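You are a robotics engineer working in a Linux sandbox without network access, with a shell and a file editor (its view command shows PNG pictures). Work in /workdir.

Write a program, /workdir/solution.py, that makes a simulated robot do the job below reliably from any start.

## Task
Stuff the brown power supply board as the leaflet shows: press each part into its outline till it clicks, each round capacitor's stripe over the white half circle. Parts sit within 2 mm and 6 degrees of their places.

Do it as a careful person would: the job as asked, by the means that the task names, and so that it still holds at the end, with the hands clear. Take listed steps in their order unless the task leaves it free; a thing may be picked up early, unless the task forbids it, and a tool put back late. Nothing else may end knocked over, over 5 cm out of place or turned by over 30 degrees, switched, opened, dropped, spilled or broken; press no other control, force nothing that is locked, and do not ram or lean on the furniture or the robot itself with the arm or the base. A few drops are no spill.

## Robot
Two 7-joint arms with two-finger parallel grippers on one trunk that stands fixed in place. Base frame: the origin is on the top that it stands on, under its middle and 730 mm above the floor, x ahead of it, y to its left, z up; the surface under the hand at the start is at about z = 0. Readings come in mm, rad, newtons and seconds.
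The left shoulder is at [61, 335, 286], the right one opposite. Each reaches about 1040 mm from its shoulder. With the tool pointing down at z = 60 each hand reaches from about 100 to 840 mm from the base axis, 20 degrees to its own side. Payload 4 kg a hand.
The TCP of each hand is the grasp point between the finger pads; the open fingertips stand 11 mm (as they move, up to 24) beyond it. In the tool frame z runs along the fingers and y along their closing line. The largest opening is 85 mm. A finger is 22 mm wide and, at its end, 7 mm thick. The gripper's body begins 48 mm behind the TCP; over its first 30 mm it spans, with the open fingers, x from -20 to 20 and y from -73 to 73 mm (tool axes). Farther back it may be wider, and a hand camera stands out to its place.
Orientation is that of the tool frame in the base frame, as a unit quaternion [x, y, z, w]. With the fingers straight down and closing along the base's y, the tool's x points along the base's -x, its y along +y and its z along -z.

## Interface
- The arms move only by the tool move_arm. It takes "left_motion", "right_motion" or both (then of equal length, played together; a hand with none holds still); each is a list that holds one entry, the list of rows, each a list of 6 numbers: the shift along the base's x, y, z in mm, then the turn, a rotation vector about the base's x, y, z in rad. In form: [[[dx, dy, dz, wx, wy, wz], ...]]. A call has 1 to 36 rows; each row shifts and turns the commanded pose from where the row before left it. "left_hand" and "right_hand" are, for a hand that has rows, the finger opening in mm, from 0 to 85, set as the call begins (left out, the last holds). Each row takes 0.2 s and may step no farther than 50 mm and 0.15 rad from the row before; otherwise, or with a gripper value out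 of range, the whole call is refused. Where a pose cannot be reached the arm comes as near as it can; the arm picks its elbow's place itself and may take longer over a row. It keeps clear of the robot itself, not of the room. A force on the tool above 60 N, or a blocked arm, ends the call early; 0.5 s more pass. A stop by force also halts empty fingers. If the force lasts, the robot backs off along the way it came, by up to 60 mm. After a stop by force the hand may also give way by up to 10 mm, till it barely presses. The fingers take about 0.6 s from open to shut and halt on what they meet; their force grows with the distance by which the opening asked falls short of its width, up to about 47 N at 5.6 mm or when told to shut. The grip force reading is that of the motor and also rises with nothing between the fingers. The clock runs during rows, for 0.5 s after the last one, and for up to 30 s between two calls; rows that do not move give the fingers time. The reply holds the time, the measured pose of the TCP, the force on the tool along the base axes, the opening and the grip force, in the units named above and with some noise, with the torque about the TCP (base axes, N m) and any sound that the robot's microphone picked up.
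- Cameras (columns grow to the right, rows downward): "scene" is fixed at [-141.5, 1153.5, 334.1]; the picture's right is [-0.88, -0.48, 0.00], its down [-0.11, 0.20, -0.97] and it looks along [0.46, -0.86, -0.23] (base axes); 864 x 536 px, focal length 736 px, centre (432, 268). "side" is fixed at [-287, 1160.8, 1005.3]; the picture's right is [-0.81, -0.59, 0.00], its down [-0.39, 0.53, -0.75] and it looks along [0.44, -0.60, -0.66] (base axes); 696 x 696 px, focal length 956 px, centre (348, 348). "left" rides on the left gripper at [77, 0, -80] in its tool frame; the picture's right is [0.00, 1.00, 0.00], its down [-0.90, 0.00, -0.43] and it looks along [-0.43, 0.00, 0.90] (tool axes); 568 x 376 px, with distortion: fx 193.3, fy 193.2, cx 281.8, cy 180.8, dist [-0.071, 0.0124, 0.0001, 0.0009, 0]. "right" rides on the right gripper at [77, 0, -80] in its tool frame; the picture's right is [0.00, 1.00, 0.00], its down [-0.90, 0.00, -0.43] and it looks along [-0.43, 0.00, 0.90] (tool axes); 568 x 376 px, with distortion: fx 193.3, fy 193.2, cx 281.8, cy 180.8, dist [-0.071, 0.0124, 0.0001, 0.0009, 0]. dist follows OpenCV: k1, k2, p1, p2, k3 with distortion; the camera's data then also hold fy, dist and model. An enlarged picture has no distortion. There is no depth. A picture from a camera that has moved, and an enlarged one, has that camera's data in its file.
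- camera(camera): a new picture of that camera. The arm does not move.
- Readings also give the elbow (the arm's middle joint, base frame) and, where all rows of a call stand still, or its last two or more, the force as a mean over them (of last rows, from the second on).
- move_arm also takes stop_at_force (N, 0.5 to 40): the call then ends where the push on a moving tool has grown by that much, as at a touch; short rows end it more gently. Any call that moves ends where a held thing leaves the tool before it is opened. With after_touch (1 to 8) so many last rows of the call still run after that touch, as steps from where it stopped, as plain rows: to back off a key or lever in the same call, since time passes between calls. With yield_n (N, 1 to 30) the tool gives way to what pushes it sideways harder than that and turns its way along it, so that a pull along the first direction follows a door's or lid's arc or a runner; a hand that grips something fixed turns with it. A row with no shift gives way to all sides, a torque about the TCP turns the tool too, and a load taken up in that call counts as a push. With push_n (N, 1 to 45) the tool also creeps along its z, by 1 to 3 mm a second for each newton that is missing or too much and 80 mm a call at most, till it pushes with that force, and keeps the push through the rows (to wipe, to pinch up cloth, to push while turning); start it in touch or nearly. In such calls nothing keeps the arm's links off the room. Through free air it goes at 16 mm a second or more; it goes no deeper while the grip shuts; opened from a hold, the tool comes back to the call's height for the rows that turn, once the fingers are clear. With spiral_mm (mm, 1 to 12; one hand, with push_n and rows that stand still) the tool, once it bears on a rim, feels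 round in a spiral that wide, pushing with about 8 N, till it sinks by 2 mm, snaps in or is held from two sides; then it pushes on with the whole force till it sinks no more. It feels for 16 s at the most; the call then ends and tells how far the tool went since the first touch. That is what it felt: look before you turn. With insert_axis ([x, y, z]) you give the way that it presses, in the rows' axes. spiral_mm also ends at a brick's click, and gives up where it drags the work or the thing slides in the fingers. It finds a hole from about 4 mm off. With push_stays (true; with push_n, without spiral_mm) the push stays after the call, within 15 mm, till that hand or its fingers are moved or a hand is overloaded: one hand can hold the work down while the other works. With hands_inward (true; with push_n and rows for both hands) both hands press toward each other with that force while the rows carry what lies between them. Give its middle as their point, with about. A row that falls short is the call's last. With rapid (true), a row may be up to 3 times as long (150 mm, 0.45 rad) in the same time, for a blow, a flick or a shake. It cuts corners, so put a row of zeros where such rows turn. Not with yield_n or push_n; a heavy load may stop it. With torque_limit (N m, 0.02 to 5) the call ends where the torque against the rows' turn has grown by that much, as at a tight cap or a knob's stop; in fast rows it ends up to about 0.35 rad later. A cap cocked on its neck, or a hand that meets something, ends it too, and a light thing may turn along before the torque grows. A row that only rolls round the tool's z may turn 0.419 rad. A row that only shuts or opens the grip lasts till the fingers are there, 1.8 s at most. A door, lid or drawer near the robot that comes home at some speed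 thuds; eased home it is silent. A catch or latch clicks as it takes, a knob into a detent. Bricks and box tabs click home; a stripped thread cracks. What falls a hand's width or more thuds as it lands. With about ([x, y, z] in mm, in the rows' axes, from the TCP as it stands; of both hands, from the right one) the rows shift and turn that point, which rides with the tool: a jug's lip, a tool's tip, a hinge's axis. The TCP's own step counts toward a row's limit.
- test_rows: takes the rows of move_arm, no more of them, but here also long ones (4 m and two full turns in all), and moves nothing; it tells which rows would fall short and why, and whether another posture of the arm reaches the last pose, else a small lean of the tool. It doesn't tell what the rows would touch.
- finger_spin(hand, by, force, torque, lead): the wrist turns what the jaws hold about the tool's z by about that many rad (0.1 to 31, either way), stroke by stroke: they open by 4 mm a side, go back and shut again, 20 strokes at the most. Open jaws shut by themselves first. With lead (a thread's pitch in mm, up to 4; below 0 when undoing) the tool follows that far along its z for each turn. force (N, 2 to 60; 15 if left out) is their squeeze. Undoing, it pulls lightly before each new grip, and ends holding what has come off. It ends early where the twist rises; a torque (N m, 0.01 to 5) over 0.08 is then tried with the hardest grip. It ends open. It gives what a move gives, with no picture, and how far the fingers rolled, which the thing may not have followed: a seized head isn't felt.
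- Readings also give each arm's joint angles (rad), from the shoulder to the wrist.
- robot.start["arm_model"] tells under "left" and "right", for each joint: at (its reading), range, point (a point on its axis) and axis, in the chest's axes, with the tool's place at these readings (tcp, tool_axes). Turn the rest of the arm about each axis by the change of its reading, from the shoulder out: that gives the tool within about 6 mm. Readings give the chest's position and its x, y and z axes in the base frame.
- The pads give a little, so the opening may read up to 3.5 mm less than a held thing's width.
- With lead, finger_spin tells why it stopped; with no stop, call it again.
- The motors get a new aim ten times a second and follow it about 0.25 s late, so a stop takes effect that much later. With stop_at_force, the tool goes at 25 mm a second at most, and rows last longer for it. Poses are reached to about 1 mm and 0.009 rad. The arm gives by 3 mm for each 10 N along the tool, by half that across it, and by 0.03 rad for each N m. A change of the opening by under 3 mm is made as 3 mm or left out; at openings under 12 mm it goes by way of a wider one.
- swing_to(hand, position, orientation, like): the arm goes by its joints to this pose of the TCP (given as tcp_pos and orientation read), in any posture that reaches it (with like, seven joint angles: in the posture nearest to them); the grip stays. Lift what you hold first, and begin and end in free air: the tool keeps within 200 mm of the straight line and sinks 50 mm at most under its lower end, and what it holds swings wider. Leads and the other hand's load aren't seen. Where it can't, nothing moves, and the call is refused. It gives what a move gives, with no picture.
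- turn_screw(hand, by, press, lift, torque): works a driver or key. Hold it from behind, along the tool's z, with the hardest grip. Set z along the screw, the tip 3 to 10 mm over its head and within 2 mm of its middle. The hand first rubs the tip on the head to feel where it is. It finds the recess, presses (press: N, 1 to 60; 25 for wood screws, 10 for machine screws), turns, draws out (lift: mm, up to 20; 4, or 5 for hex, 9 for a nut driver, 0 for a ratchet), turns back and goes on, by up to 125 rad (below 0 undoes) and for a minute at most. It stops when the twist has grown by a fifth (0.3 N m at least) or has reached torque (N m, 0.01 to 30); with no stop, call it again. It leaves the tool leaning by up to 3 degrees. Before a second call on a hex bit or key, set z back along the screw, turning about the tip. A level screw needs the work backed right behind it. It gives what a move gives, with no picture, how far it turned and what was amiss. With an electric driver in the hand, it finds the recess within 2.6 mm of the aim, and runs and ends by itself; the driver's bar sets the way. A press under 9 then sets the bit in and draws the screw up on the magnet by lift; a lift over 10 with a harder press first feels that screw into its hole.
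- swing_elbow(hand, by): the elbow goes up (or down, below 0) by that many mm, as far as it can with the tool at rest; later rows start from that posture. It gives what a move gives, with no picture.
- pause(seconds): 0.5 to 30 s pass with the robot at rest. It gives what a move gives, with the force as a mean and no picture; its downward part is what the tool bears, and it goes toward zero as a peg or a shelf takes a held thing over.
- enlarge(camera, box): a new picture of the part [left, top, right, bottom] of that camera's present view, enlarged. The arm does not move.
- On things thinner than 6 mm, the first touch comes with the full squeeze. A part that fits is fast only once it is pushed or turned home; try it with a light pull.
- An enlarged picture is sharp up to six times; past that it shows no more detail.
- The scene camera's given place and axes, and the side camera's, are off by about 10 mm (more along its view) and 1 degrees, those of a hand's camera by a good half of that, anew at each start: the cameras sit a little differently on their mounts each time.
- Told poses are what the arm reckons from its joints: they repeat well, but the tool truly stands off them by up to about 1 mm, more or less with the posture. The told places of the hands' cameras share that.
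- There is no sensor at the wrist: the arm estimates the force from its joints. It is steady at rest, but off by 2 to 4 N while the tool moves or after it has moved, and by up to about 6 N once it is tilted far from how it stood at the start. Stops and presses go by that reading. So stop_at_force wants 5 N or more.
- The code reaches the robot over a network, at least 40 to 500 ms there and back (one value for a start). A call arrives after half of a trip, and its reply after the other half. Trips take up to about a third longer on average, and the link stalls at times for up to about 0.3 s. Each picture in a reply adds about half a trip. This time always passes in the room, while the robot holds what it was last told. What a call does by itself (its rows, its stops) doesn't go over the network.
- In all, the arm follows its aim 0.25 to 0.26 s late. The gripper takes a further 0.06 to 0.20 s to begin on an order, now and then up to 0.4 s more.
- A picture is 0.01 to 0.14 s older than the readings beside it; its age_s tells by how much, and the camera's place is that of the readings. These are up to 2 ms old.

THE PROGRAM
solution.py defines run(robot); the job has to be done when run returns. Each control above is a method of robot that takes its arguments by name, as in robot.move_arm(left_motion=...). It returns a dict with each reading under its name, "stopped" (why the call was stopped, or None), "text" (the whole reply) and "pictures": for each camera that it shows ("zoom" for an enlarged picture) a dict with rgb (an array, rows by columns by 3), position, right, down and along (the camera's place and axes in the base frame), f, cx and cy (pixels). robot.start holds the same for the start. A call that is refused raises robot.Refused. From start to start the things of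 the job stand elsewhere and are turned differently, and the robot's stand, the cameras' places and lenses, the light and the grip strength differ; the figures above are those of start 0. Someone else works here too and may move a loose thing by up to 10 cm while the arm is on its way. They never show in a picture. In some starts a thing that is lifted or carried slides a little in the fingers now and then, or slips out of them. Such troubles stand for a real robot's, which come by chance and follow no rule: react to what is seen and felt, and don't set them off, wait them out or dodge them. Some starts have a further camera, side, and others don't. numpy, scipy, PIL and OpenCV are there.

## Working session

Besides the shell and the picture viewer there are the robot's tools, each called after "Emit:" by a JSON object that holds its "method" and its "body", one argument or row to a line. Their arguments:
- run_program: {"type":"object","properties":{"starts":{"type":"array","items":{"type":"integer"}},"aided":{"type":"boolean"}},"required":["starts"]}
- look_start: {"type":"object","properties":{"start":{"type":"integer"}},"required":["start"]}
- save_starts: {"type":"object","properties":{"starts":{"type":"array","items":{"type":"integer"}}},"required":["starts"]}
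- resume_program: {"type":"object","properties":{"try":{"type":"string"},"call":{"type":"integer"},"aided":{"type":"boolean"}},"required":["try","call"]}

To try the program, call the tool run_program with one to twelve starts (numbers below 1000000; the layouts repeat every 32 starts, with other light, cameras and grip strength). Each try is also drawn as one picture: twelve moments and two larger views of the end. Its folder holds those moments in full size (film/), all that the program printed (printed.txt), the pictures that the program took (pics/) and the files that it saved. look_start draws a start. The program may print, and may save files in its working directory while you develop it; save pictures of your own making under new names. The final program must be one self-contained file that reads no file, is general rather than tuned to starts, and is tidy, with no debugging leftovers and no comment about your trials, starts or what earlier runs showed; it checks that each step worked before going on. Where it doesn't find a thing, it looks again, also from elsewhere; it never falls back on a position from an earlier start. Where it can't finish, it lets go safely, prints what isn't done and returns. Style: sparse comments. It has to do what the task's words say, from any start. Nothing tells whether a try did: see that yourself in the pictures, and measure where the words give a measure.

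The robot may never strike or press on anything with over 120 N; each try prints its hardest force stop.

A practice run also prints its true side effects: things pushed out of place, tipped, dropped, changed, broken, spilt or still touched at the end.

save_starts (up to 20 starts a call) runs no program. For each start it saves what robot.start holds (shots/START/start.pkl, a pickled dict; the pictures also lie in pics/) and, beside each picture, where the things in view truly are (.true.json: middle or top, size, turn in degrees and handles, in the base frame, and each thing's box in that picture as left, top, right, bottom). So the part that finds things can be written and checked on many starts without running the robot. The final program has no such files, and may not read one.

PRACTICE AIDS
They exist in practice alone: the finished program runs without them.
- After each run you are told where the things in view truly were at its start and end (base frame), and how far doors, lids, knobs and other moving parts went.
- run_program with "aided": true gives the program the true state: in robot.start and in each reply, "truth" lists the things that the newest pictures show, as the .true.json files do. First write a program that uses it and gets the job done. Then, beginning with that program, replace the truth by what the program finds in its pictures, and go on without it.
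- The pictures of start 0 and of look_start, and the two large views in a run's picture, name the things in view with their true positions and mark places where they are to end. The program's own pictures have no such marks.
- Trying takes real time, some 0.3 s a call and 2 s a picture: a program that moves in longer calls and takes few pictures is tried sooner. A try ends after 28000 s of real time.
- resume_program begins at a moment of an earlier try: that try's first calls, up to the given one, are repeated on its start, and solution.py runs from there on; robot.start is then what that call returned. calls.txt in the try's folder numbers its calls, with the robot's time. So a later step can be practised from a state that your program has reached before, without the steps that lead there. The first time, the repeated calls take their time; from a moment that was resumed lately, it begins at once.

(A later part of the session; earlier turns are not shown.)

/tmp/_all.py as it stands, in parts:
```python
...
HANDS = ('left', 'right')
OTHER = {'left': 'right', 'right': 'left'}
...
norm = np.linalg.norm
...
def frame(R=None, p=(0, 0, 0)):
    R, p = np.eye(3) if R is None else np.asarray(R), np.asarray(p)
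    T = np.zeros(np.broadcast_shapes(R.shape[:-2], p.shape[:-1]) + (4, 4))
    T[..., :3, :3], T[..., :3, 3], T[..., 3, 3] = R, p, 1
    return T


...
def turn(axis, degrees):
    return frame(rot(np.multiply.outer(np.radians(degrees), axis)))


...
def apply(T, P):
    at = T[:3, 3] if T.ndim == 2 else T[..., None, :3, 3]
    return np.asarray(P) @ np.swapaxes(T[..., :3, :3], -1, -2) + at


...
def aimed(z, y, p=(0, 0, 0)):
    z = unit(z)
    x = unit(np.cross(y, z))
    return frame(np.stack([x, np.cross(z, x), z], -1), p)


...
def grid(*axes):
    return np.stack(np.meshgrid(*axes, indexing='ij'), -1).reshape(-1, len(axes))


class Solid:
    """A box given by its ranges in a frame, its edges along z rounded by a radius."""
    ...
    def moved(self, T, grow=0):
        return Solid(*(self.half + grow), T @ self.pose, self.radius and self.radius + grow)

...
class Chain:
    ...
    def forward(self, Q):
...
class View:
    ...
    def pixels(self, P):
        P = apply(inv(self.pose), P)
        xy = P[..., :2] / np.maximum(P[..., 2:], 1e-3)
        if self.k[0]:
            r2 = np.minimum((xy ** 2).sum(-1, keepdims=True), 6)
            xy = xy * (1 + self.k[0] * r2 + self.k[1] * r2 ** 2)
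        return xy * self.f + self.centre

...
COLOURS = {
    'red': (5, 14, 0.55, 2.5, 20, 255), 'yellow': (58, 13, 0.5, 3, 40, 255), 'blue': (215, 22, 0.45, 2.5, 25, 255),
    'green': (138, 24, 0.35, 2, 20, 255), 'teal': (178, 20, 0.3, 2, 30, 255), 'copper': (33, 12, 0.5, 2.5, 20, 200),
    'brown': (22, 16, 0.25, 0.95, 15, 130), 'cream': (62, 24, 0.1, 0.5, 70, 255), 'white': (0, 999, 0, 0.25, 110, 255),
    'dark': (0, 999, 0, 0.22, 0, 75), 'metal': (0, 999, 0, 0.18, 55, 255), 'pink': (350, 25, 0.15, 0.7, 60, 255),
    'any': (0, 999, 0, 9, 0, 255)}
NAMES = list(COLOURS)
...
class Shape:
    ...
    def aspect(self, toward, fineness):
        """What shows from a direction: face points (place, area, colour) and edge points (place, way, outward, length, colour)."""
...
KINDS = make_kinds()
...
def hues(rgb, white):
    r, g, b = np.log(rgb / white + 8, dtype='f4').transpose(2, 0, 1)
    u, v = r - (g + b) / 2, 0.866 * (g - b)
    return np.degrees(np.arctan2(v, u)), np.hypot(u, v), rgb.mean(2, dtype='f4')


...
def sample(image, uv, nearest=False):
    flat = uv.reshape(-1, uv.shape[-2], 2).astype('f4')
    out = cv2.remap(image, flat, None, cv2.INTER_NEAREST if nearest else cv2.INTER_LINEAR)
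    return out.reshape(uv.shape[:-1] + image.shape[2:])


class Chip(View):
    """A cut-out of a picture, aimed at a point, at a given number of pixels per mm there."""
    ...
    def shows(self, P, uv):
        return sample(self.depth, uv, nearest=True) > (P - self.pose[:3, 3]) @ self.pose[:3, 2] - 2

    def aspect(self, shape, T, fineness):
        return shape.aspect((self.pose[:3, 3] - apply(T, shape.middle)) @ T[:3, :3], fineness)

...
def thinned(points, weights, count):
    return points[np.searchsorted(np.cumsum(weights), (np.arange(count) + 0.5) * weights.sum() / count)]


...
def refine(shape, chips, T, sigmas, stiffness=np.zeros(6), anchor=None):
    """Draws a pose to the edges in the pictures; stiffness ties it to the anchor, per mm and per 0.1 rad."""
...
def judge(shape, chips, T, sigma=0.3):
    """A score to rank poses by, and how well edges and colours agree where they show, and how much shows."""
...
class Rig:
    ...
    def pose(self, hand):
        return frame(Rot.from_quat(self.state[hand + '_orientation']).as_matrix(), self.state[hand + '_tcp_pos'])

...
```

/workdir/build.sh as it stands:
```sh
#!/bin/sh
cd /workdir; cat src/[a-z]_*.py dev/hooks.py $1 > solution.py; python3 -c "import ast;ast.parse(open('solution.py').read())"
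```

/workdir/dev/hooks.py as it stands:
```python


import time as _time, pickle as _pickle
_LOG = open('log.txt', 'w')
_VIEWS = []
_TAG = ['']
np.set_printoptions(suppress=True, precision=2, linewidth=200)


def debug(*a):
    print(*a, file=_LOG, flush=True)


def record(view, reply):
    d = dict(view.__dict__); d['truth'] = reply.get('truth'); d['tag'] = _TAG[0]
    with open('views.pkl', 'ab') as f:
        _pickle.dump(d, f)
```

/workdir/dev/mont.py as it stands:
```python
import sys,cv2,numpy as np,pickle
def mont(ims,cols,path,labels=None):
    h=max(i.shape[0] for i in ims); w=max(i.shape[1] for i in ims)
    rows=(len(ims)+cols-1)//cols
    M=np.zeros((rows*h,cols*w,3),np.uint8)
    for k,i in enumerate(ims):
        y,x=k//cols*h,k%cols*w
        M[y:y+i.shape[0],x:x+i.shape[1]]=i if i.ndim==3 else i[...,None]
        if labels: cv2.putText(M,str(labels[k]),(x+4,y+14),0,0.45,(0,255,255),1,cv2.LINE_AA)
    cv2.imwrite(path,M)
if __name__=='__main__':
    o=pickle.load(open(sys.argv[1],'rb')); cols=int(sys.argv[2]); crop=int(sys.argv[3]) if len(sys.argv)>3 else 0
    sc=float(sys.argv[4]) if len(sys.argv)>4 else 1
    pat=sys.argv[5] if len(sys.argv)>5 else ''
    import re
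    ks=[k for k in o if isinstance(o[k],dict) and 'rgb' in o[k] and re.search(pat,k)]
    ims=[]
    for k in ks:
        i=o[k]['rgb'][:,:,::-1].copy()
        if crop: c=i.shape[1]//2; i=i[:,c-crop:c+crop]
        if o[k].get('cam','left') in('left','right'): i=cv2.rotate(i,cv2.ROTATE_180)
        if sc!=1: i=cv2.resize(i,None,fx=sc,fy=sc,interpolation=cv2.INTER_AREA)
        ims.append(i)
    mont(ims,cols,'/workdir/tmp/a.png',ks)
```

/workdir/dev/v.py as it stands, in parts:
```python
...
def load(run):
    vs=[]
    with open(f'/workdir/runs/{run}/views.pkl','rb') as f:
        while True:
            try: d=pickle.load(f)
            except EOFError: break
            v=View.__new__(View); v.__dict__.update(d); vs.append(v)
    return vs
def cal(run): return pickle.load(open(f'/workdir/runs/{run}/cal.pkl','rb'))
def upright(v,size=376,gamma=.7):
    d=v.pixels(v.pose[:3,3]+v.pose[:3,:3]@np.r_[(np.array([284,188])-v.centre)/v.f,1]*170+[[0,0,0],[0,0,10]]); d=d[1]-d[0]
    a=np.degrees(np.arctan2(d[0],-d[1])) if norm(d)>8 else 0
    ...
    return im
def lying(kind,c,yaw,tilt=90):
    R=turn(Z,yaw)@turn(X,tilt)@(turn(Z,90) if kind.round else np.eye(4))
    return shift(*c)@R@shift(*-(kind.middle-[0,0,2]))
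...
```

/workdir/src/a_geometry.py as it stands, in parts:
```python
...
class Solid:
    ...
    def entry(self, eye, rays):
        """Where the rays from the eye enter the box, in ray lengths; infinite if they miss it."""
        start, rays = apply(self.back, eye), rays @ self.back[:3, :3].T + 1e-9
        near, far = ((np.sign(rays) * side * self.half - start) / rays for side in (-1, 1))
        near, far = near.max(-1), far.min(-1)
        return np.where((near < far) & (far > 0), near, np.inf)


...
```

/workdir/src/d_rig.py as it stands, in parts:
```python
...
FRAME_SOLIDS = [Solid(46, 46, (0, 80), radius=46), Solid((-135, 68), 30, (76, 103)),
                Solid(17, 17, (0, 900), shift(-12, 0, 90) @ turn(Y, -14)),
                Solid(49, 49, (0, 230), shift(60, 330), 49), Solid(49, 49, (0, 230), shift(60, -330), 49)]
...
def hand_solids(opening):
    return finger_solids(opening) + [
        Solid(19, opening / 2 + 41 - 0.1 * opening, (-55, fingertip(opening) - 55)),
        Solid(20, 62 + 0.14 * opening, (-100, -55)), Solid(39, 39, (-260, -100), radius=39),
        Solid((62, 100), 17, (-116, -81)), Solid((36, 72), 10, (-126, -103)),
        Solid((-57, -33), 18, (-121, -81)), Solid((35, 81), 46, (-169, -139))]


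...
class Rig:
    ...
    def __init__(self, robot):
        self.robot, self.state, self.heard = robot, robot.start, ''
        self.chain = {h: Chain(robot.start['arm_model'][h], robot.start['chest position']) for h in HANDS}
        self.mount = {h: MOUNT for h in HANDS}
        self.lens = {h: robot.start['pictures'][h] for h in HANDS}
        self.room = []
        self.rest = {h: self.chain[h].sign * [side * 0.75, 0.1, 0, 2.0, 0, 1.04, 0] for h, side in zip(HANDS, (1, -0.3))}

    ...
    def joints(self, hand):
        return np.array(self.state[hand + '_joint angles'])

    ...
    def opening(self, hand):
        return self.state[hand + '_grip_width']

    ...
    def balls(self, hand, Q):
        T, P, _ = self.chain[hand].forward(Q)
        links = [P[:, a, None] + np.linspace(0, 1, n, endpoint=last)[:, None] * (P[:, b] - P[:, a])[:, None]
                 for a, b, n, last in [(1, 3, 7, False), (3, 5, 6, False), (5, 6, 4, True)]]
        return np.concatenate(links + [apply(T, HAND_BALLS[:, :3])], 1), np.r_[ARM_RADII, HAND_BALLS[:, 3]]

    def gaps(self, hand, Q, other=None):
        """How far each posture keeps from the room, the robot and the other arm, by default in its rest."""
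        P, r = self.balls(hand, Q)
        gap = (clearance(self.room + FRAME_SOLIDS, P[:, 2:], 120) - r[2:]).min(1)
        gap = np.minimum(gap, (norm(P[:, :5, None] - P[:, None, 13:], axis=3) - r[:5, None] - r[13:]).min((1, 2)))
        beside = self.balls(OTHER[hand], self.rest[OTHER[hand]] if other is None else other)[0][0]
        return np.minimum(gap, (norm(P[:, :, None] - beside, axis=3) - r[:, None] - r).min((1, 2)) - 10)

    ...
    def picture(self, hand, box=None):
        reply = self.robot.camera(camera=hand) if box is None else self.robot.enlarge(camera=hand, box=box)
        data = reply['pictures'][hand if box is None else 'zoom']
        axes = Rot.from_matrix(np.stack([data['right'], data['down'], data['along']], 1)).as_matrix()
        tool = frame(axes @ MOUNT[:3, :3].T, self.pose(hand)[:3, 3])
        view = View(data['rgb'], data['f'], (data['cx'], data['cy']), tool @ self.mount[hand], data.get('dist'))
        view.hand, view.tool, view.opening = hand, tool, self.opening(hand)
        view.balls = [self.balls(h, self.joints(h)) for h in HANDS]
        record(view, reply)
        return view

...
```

View /workdir/tmp/a.png

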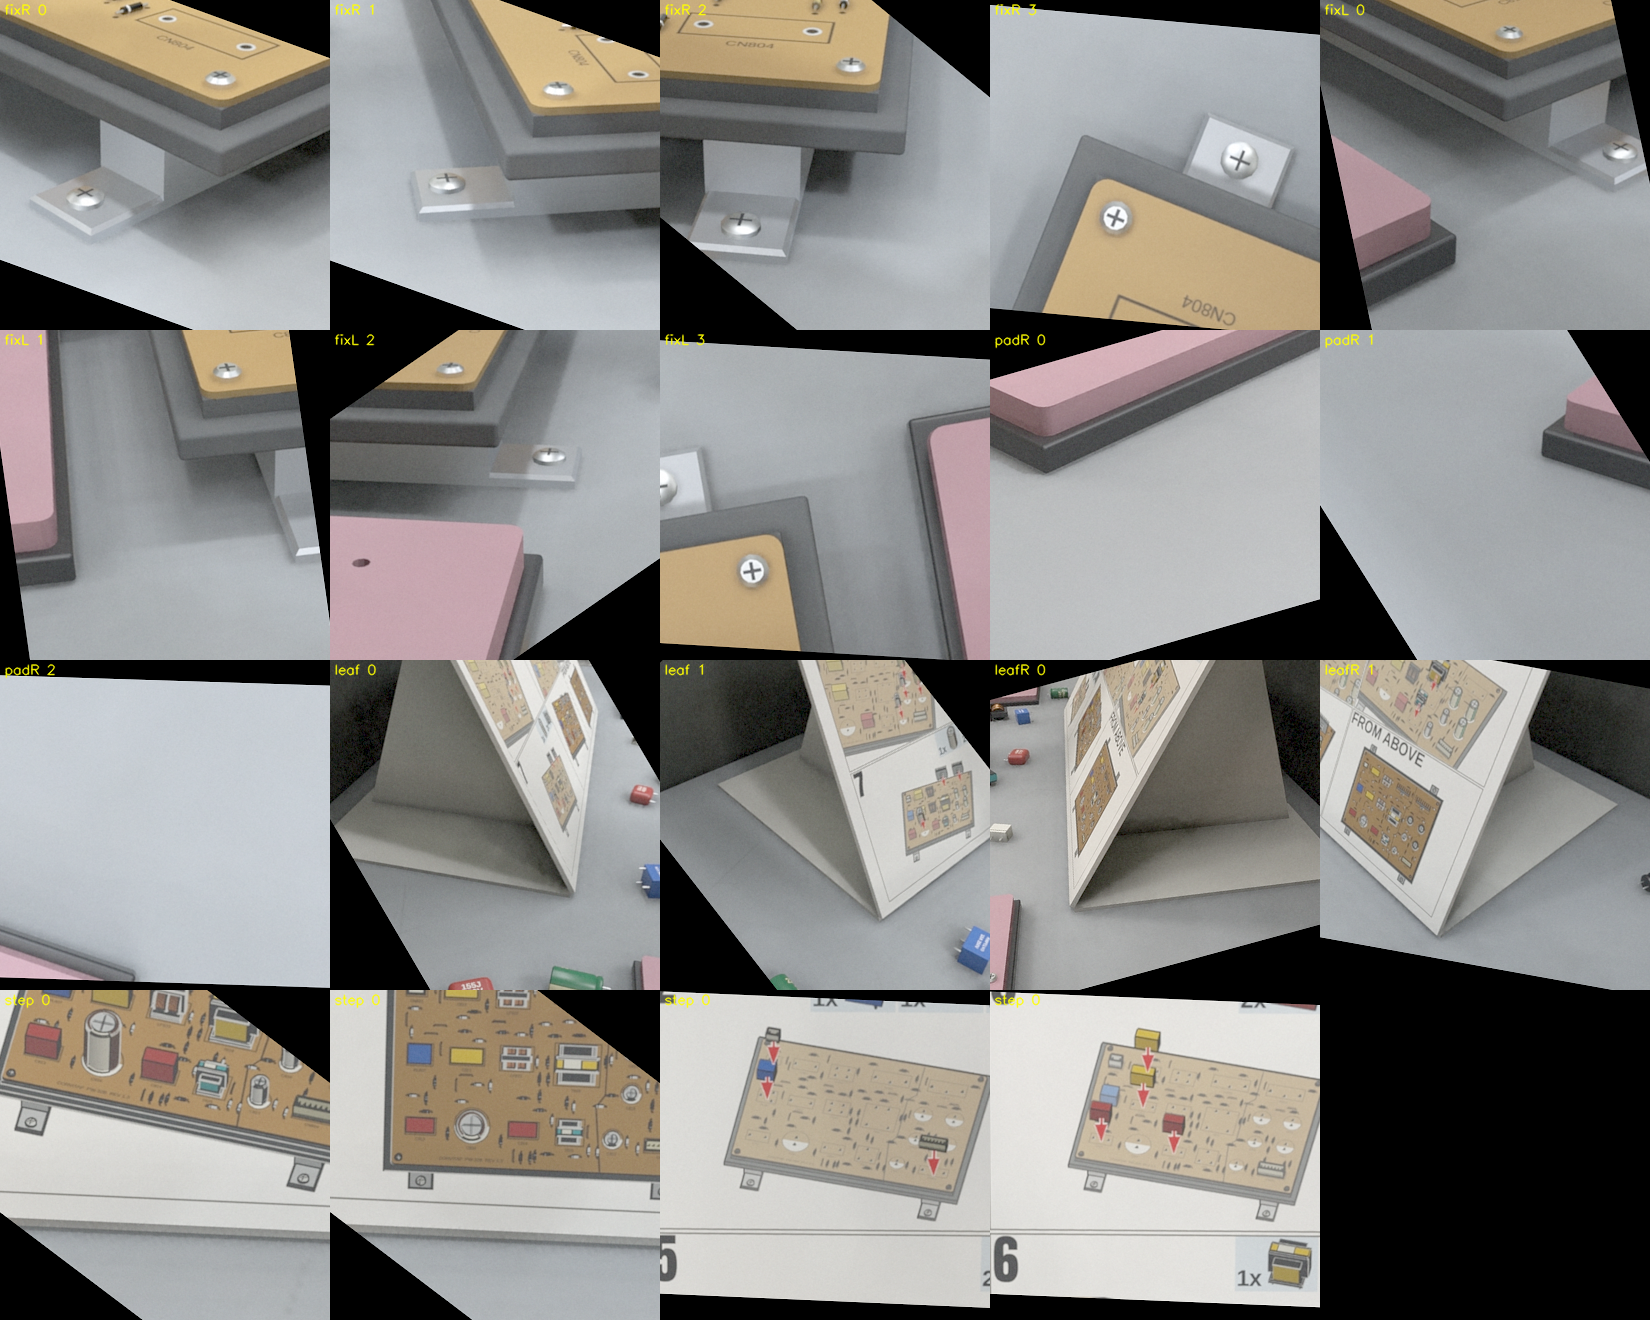

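```bash
cd /workdir && cat >> dev/v.py <<'E'
def wire(v,solids,gamma=.55,cols=[(0,0,255),(0,255,0),(255,0,0),(255,0,255),(0,200,255)],im=None):
    if im is None: im=np.ascontiguousarray((255*(v.rgb[...,::-1]/255)**gamma).astype('u1'))
    for k,s in enumerate(solids):
        C=grid(*[(-h,h) for h in s.half])
        for i in range(8):
            for b in (1,2,4):
                if not i&b:
                    L=np.linspace(C[i],C[i|b],max(2,int(norm(C[i]-C[i|b])/(900/v.f)))); W=apply(s.pose,L); W=W[(W-v.pose[:3,3])@v.pose[:3,2]>20]
                    for p in v.pixels(W):
                        if abs(p).max()<2000: cv2.circle(im,(int(p[0]*16),int(p[1]*16)),10,cols[k%len(cols)],-1,cv2.LINE_AA,4)
    return im
E
cat > /tmp/t.py <<'E'
exec(open('dev/v.py').read())
vs=load('018_start0'); B=cal('018_start0')['board']; B=frame(B[:3,:3],np.r_[B[:2,3],0])
S=[Solid(125,85,(24,30.3),B),Solid(130,90,(18,24),B),Solid((90,110),86,(0,18),B),Solid((90,110),106,(0,3),B),Solid((-110,-90),106,(0,3),B),
   Solid((-295,-153),(-101,171),(0,6),B),Solid((-293,-155),(-99,169),(6,12),B),Solid((309,449),(-101,171),(0,6),B),Solid((311,447),(-99,169),(6,12),B)]
mont([wire(vs[i],S) for i in (0,1,2,3,5,6,7,8,9)],3,'tmp/a.png')
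E
python3 /tmp/t.py
```

```text
(no output)
```

View /workdir/tmp/a.png

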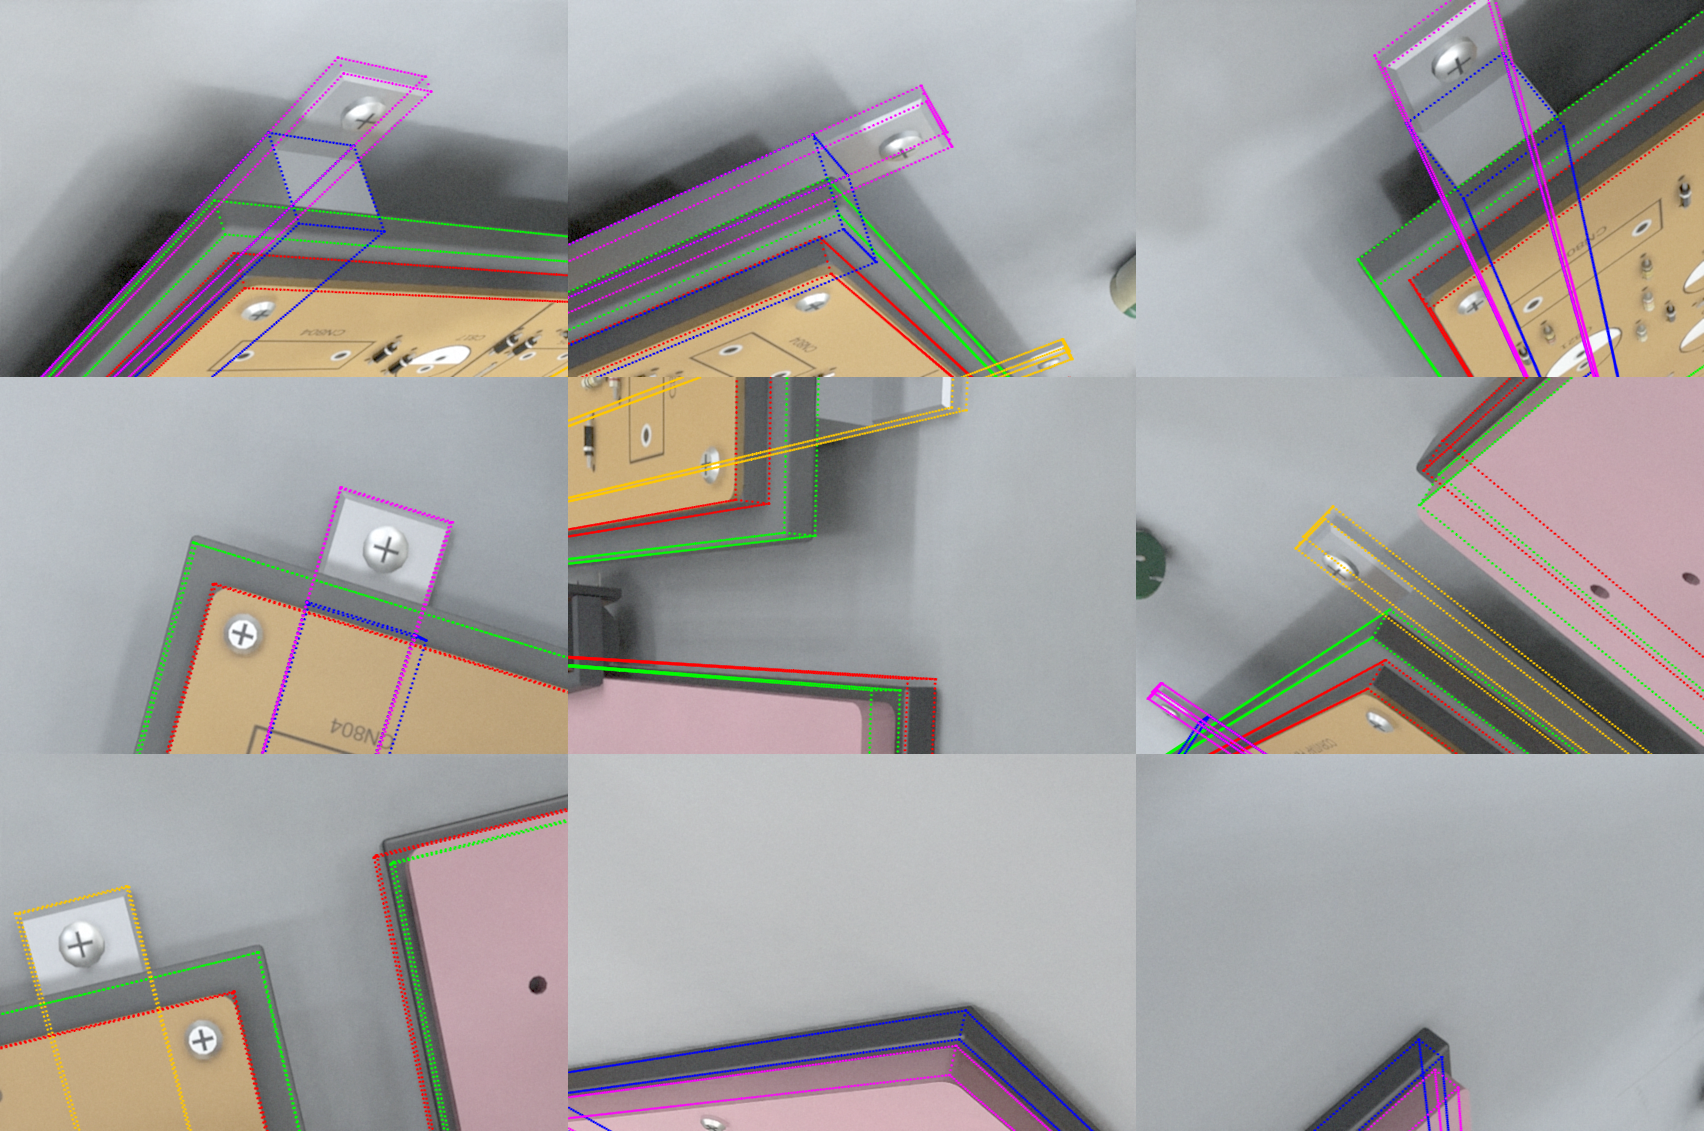

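```bash
cd /workdir && python3 - <<'E'
s=open('src/d_rig.py').read()
s=s.replace("""        view.hand, view.tool, view.opening = hand, tool, self.opening(hand)
        view.balls = [self.balls(h, self.joints(h)) for h in HANDS]
""","""        view.hand, view.tool, view.white = hand, tool, self.white[hand]
        view.solids = self.solids(hand) + self.solids(OTHER[hand]) + FRAME_SOLIDS
""")
s=s.replace("""    def gaps(self, hand""","""    def solids(self, hand):
        P = self.chain[hand].forward(self.joints(hand))[1][0]
        links = [Solid(r, r, (-r, norm(P[b] - P[a]) + r), aimed(P[b] - P[a], X + 0.3 * Y, P[a])) for a, b, r in [(1, 3, 52), (3, 5, 46)]]
        return links + [s.moved(self.pose(hand)) for s in hand_solids(self.opening(hand))]

    def gaps(self, hand""")
s=s.replace("""        self.room = []
""","""        self.white = {h: np.ones(3) for h in HANDS}
        self.room = []
""")
open('src/d_rig.py','w').write(s)
s=open('dev/v.py').read()
s=s.replace("v.__dict__.update(d); vs.append(v)","""v.__dict__.update(d); vs.append(v)
            if 'balls' in d:
                v.solids=[x.moved(v.tool) for x in hand_solids(v.opening)]+FRAME_SOLIDS
                for (P,r),h in zip(v.balls,HANDS):
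                    P=P[0]; v.solids+=[Solid(r, r, (-r, norm(P[b] - P[a]) + r), aimed(P[b] - P[a], X + 0.3 * Y, P[a])) for a, b, r in [(0, 7, 52), (7, 13, 46)]+[(13,17,60)]*(h!=v.hand)]""")
s=s.replace("""def lying(kind,c,yaw,tilt=90):
    R=turn(Z,yaw)@""","""def lying(kind,c,yaw,tilt=90):
    R=turn(Z,yaw+90*kind.round)@""")
s+='''
import json
def truth(s):
    out={}
    for f in glob.glob(f'/workdir/shots/{s}/pics/*.true.json'):
        for t in json.load(open(f))['things']: out[(t['name'],tuple(t['centre']))]=t
    names={k.name:key for key,k in KINDS.items()}
    return [(names[t['name']],t) for t in out.values() if t['name'] in names]
'''
open('dev/v.py','w').write(s)
s=open('dev/hooks.py').read()
s=s.replace("d = dict(view.__dict__);","d = dict(view.__dict__); d['raw'] = [(s.half, s.pose, s.radius) for s in d.pop('solids')];")
open('dev/hooks.py','w').write(s)
s=open('dev/v.py').read()
s=s.replace("            if 'balls' in d:","            if 'raw' in d: v.solids=[Solid(*h,p,r) for h,p,r in d['raw']]\n            if 'balls' in d:")
open('dev/v.py','w').write(s)
E
cat > /tmp/t.py <<'E'
exec(open('dev/v.py').read())
from collections import defaultdict
S=defaultdict(list)
for s in (0,1,2,3,4,5,11,12):
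    r='017_start%d'%s; vs=[v for v in load(r) if v.tag.startswith('survey') and v.f>300]
    print(s,len(truth(s)),end=' ')
    for h in HANDS:
        meds=[]
        for v in vs:
            if v.hand!=h: continue
            hu,sa,br=hues(cv2.blur(v.rgb,(5,5))[::4,::4],np.ones(3)); m=(sa<0.2)&(br>70)&(br<235)
            meds.append(np.median(v.rgb[::4,::4][m],0))
        meds=np.array(meds); w=np.median(meds/meds.mean(1,keepdims=True),0)
        print(h,w.round(3),(meds/meds.mean(1,keepdims=True)).std(0).round(3),np.percentile(meds.mean(1),[0,50,100]).round(),end=' ')
        for v in vs:
            if v.hand==h: v.white=w
    print()
    for key,t in truth(s):
        K=KINDS[key]
        if t['tilt'] not in (0,90,92,95): continue
        T=lying(K,t['centre'],t['yaw'],t['tilt'])
        chips=[c for c in (Chip(v,apply(T,K.middle),K.reach+8,3,v.solids) for v in vs if (np.abs(v.pixels(T[:3,3])-[284,188])<[260,165]).all())]
        if not chips: print('   unseen',key,t['centre']); continue
        T=max((refine(K,chips,T@turn(Z,a),(1.5,1,.6,.4),np.array([0,0,.1,.1,.1,0])) for a in (0,180)),key=lambda T:judge(K,chips,T)[0])
        S['score '+key].append(judge(K,chips,T,.4))
        for c in chips:
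            f=c.aspect(K,T,9)[0]; P=apply(T,f[:,:3]); uv=c.pixels(P); ok=c.shows(P,uv)
            H=np.stack([sample(x,uv,True) for x in c.hues],1)
            for i in np.unique(f[:,4]):
                m=ok&(f[:,4]==i)
                if m.sum()>3: S[key+' '+NAMES[int(i)]].append(thinned(H[m],f[m,3],30))
for k in sorted(S):
    A=np.vstack(S[k])
    if k.startswith('score'): print(k,len(A),np.percentile(A[:,0],[0,20,50]),np.percentile(A[:,1],[0,20,50]),np.percentile(A[:,2],[0,20,50]))
    elif 'any' not in k:
        mean=COLOURS[k.split()[1]][0]; A[:,0]=(A[:,0]-mean+180)%360-180+mean
        print(k,'hue',np.percentile(A[:,0],[15,50,85]).round(),'sat',np.percentile(A[:,1],[15,50,85]),'br',np.percentile(A[:,2],[10,50,90]).round())
E
python3 /tmp/t.py
```

```text
0 16 left [0.96 1.01 1.03] [0.01 0.   0.02] [103. 134. 177.] right [1. 1. 1.] [0.02 0.   0.02] [105. 142. 171.] 
1 16 left [1.03 1.01 0.95] [0.01 0.   0.01] [ 87. 107. 167.] right [1.01 1.01 0.98] [0.02 0.   0.02] [ 90. 123. 176.] 
2 16 left [1.01 1.01 0.98] [0.01 0.   0.01] [ 81.  98. 140.] right [1.01 1.01 0.98] [0.02 0.   0.02] [106. 152. 183.] 
3 16 left [1.01 1.01 0.98] [0.02 0.   0.02] [ 88. 101. 151.] right [1.05 1.   0.95] [0.01 0.   0.01] [102. 143. 213.] 
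4 16 left [1.03 1.02 0.95] [0.02 0.   0.02] [117. 147. 221.] right [0.99 1.03 0.98] [0.01 0.   0.01] [109. 127. 174.] 
5 16 left [0.94 1.   1.05] [0.01 0.   0.01] [ 88. 115. 185.] right [0.94 1.   1.06] [0.02 0.01 0.02] [125. 190. 224.] 
11 16 left [1.04 1.02 0.93] [0.02 0.   0.02] [ 85. 111. 154.] right [1.   1.02 0.97] [0.01 0.   0.02] [ 90. 121. 151.] 
12 16 left [1.06 1.01 0.93] [0.01 0.   0.01] [ 98. 111. 164.] right [1.03 1.   0.97] [0.02 0.01 0.02] [100. 123. 171.] 
black dark hue [-136.  -84.   34.] sat [0.01 0.02 0.05] br [ 26.  49. 107.]
black metal hue [-147. -125.   70.] sat [0.01 0.02 0.03] br [ 55.  85. 119.]
black white hue [-129.   21.   40.] sat [0.01 0.02 0.04] br [ 77. 110. 164.]
choke copper hue [17. 27. 32.] sat [0.48 1.04 1.34] br [ 7. 26. 48.]
choke dark hue [-105.   -3.   38.] sat [0.01 0.03 0.1 ] br [16. 36. 57.]
green cream hue [ 50.  58. 142.] sat [0.03 0.19 0.28] br [ 55. 100. 150.]
green green hue [100. 144. 151.] sat [0.1 0.4 0.7] br [ 41.  65. 111.]
green metal hue [-156.   28.  114.] sat [0.01 0.01 0.03] br [ 66.  85. 110.]
large dark hue [-69.  22.  47.] sat [0.01 0.03 0.26] br [25. 50. 78.]
large white hue [25. 43. 49.] sat [0.01 0.07 0.09] br [172. 200. 246.]
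large yellow hue [45. 50. 53.] sat [0.13 0.78 1.3 ] br [ 61. 126. 197.]
long cream hue [47. 48. 52.] sat [0.15 0.2  0.22] br [ 74. 139. 207.]
red red hue [2. 4. 7.] sat [0.39 0.76 1.07] br [ 42.  69. 116.]
relay blue hue [216. 220. 225.] sat [0.34 0.66 0.88] br [ 63.  86. 134.]
score black 16 [0.  0.  0.1] [0.   0.14 0.19] [0.   0.73 0.83]
score choke 14 [0.   0.   0.31] [0.   0.   0.44] [0.   0.   0.87]
score green 23 [-0.27 -0.08  0.  ] [0.   0.   0.11] [0.   0.   0.53]
score large 8 [0.   0.04 0.24] [0.   0.18 0.45] [0.   0.32 0.81]
score long 8 [0.   0.02 0.63] [0.   0.06 0.63] [0.   0.33 0.98]
score red 16 [0.   0.   0.45] [0.   0.   0.55] [0.   0.   0.85]
score relay 8 [0.   0.13 0.45] [0.   0.17 0.52] [0.   0.33 0.86]
score short 8 [0.   0.04 0.31] [0.   0.19 0.5 ] [0.   0.33 0.87]
score teal 7 [0.   0.   0.08] [0.  0.  0.4] [0.   0.   0.52]
score yellow 15 [0.   0.   0.51] [0.   0.   0.53] [0.   0.   0.97]
short white hue [38. 43. 48.] sat [0.04 0.07 0.09] br [ 75. 201. 241.]
teal dark hue [-158.  -95.   97.] sat [0.01 0.03 0.07] br [ 34.  50. 102.]
teal teal hue [172. 181. 183.] sat [0.19 0.57 0.84] br [ 48.  96. 157.]
teal white hue [ 60.  74. 121.] sat [0.04 0.06 0.07] br [ 65.  81. 100.]
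yellow yellow hue [49. 52. 53.] sat [0.73 1.05 1.21] br [ 79. 137. 177.]
numpy/_core/fromnumeric.py:3860: RuntimeWarning: Mean of empty slice.
  return _methods._mean(a, axis=axis, dtype=dtype,
numpy/_core/_methods.py:144: RuntimeWarning: invalid value encountered in divide
  ret = ret.dtype.type(ret / rcount)
```

```bash
cd /workdir && sed -i 's/yaw+90\*kind.round/yaw-90*kind.round/' dev/v.py && python3 - <<'E'
s=open('src/a_geometry.py').read()
s=s.replace("return np.where((near < far) & (far > 0), near, np.inf)","return np.where((near < far) & (near * norm(rays, axis=-1) > 25), near, np.inf)")
open('src/a_geometry.py','w').write(s)
E
python3 /tmp/t.py 2>&1 | tail -n +9
```

```text
black dark hue [-131.  -29.   41.] sat [0.01 0.02 0.05] br [24. 43. 91.]
black metal hue [-153. -129.  -48.] sat [0.01 0.02 0.04] br [ 47.  61. 105.]
black white hue [-11.  29.  43.] sat [0.01 0.03 0.05] br [ 83. 111. 156.]
choke copper hue [17. 28. 32.] sat [0.45 1.04 1.36] br [ 7. 26. 48.]
choke dark hue [-99.   4.  35.] sat [0.01 0.03 0.11] br [17. 37. 58.]
green cream hue [ 50.  54. 109.] sat [0.11 0.21 0.29] br [ 52. 102. 158.]
green green hue [108. 142. 150.] sat [0.17 0.42 0.68] br [ 36.  61. 100.]
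green metal hue [-155.   52.  151.] sat [0.01 0.04 0.06] br [37. 62. 95.]
large dark hue [-76.  19.  48.] sat [0.01 0.03 0.25] br [25. 52. 88.]
large white hue [29. 42. 49.] sat [0.02 0.07 0.09] br [162. 203. 249.]
large yellow hue [44. 50. 53.] sat [0.1  0.77 1.19] br [ 55. 130. 208.]
long cream hue [47. 48. 51.] sat [0.16 0.2  0.23] br [ 75. 138. 169.]
red red hue [2. 4. 7.] sat [0.39 0.76 1.07] br [ 41.  70. 114.]
relay blue hue [216. 220. 225.] sat [0.35 0.68 0.86] br [ 65.  96. 135.]
score black 16 [0.25 0.3  0.34] [0.29 0.37 0.41] [0.79 0.83 0.91]
score choke 14 [0.   0.31 0.42] [0.17 0.4  0.5 ] [0.67 0.87 0.9 ]
score green 23 [-0.29 -0.21  0.29] [0.04 0.05 0.41] [0.33 0.46 0.77]
score large 8 [0.24 0.26 0.36] [0.34 0.4  0.45] [0.75 0.8  0.82]
score long 8 [0.06 0.63 0.66] [0.15 0.63 0.66] [0.82 0.97 0.99]
score red 16 [0.31 0.42 0.48] [0.41 0.52 0.57] [0.8  0.84 0.85]
score relay 8 [0.33 0.45 0.53] [0.41 0.51 0.58] [0.83 0.84 0.89]
score short 8 [0.39 0.45 0.46] [0.44 0.49 0.51] [0.88 0.89 0.94]
score teal 7 [0.23 0.28 0.36] [0.32 0.37 0.4 ] [0.68 0.82 0.9 ]
score yellow 15 [0.41 0.51 0.61] [0.49 0.53 0.62] [0.84 0.97 0.98]
short white hue [17. 43. 47.] sat [0.04 0.07 0.09] br [108. 207. 249.]
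teal dark hue [-156.  -48.  118.] sat [0.01 0.03 0.08] br [30. 47. 86.]
teal teal hue [178. 181. 183.] sat [0.21 0.59 0.87] br [ 43.  86. 151.]
teal white hue [ 60.  82. 157.] sat [0.03 0.04 0.07] br [ 70. 121. 190.]
yellow yellow hue [49. 52. 53.] sat [0.75 1.05 1.31] br [ 80. 127. 176.]
```

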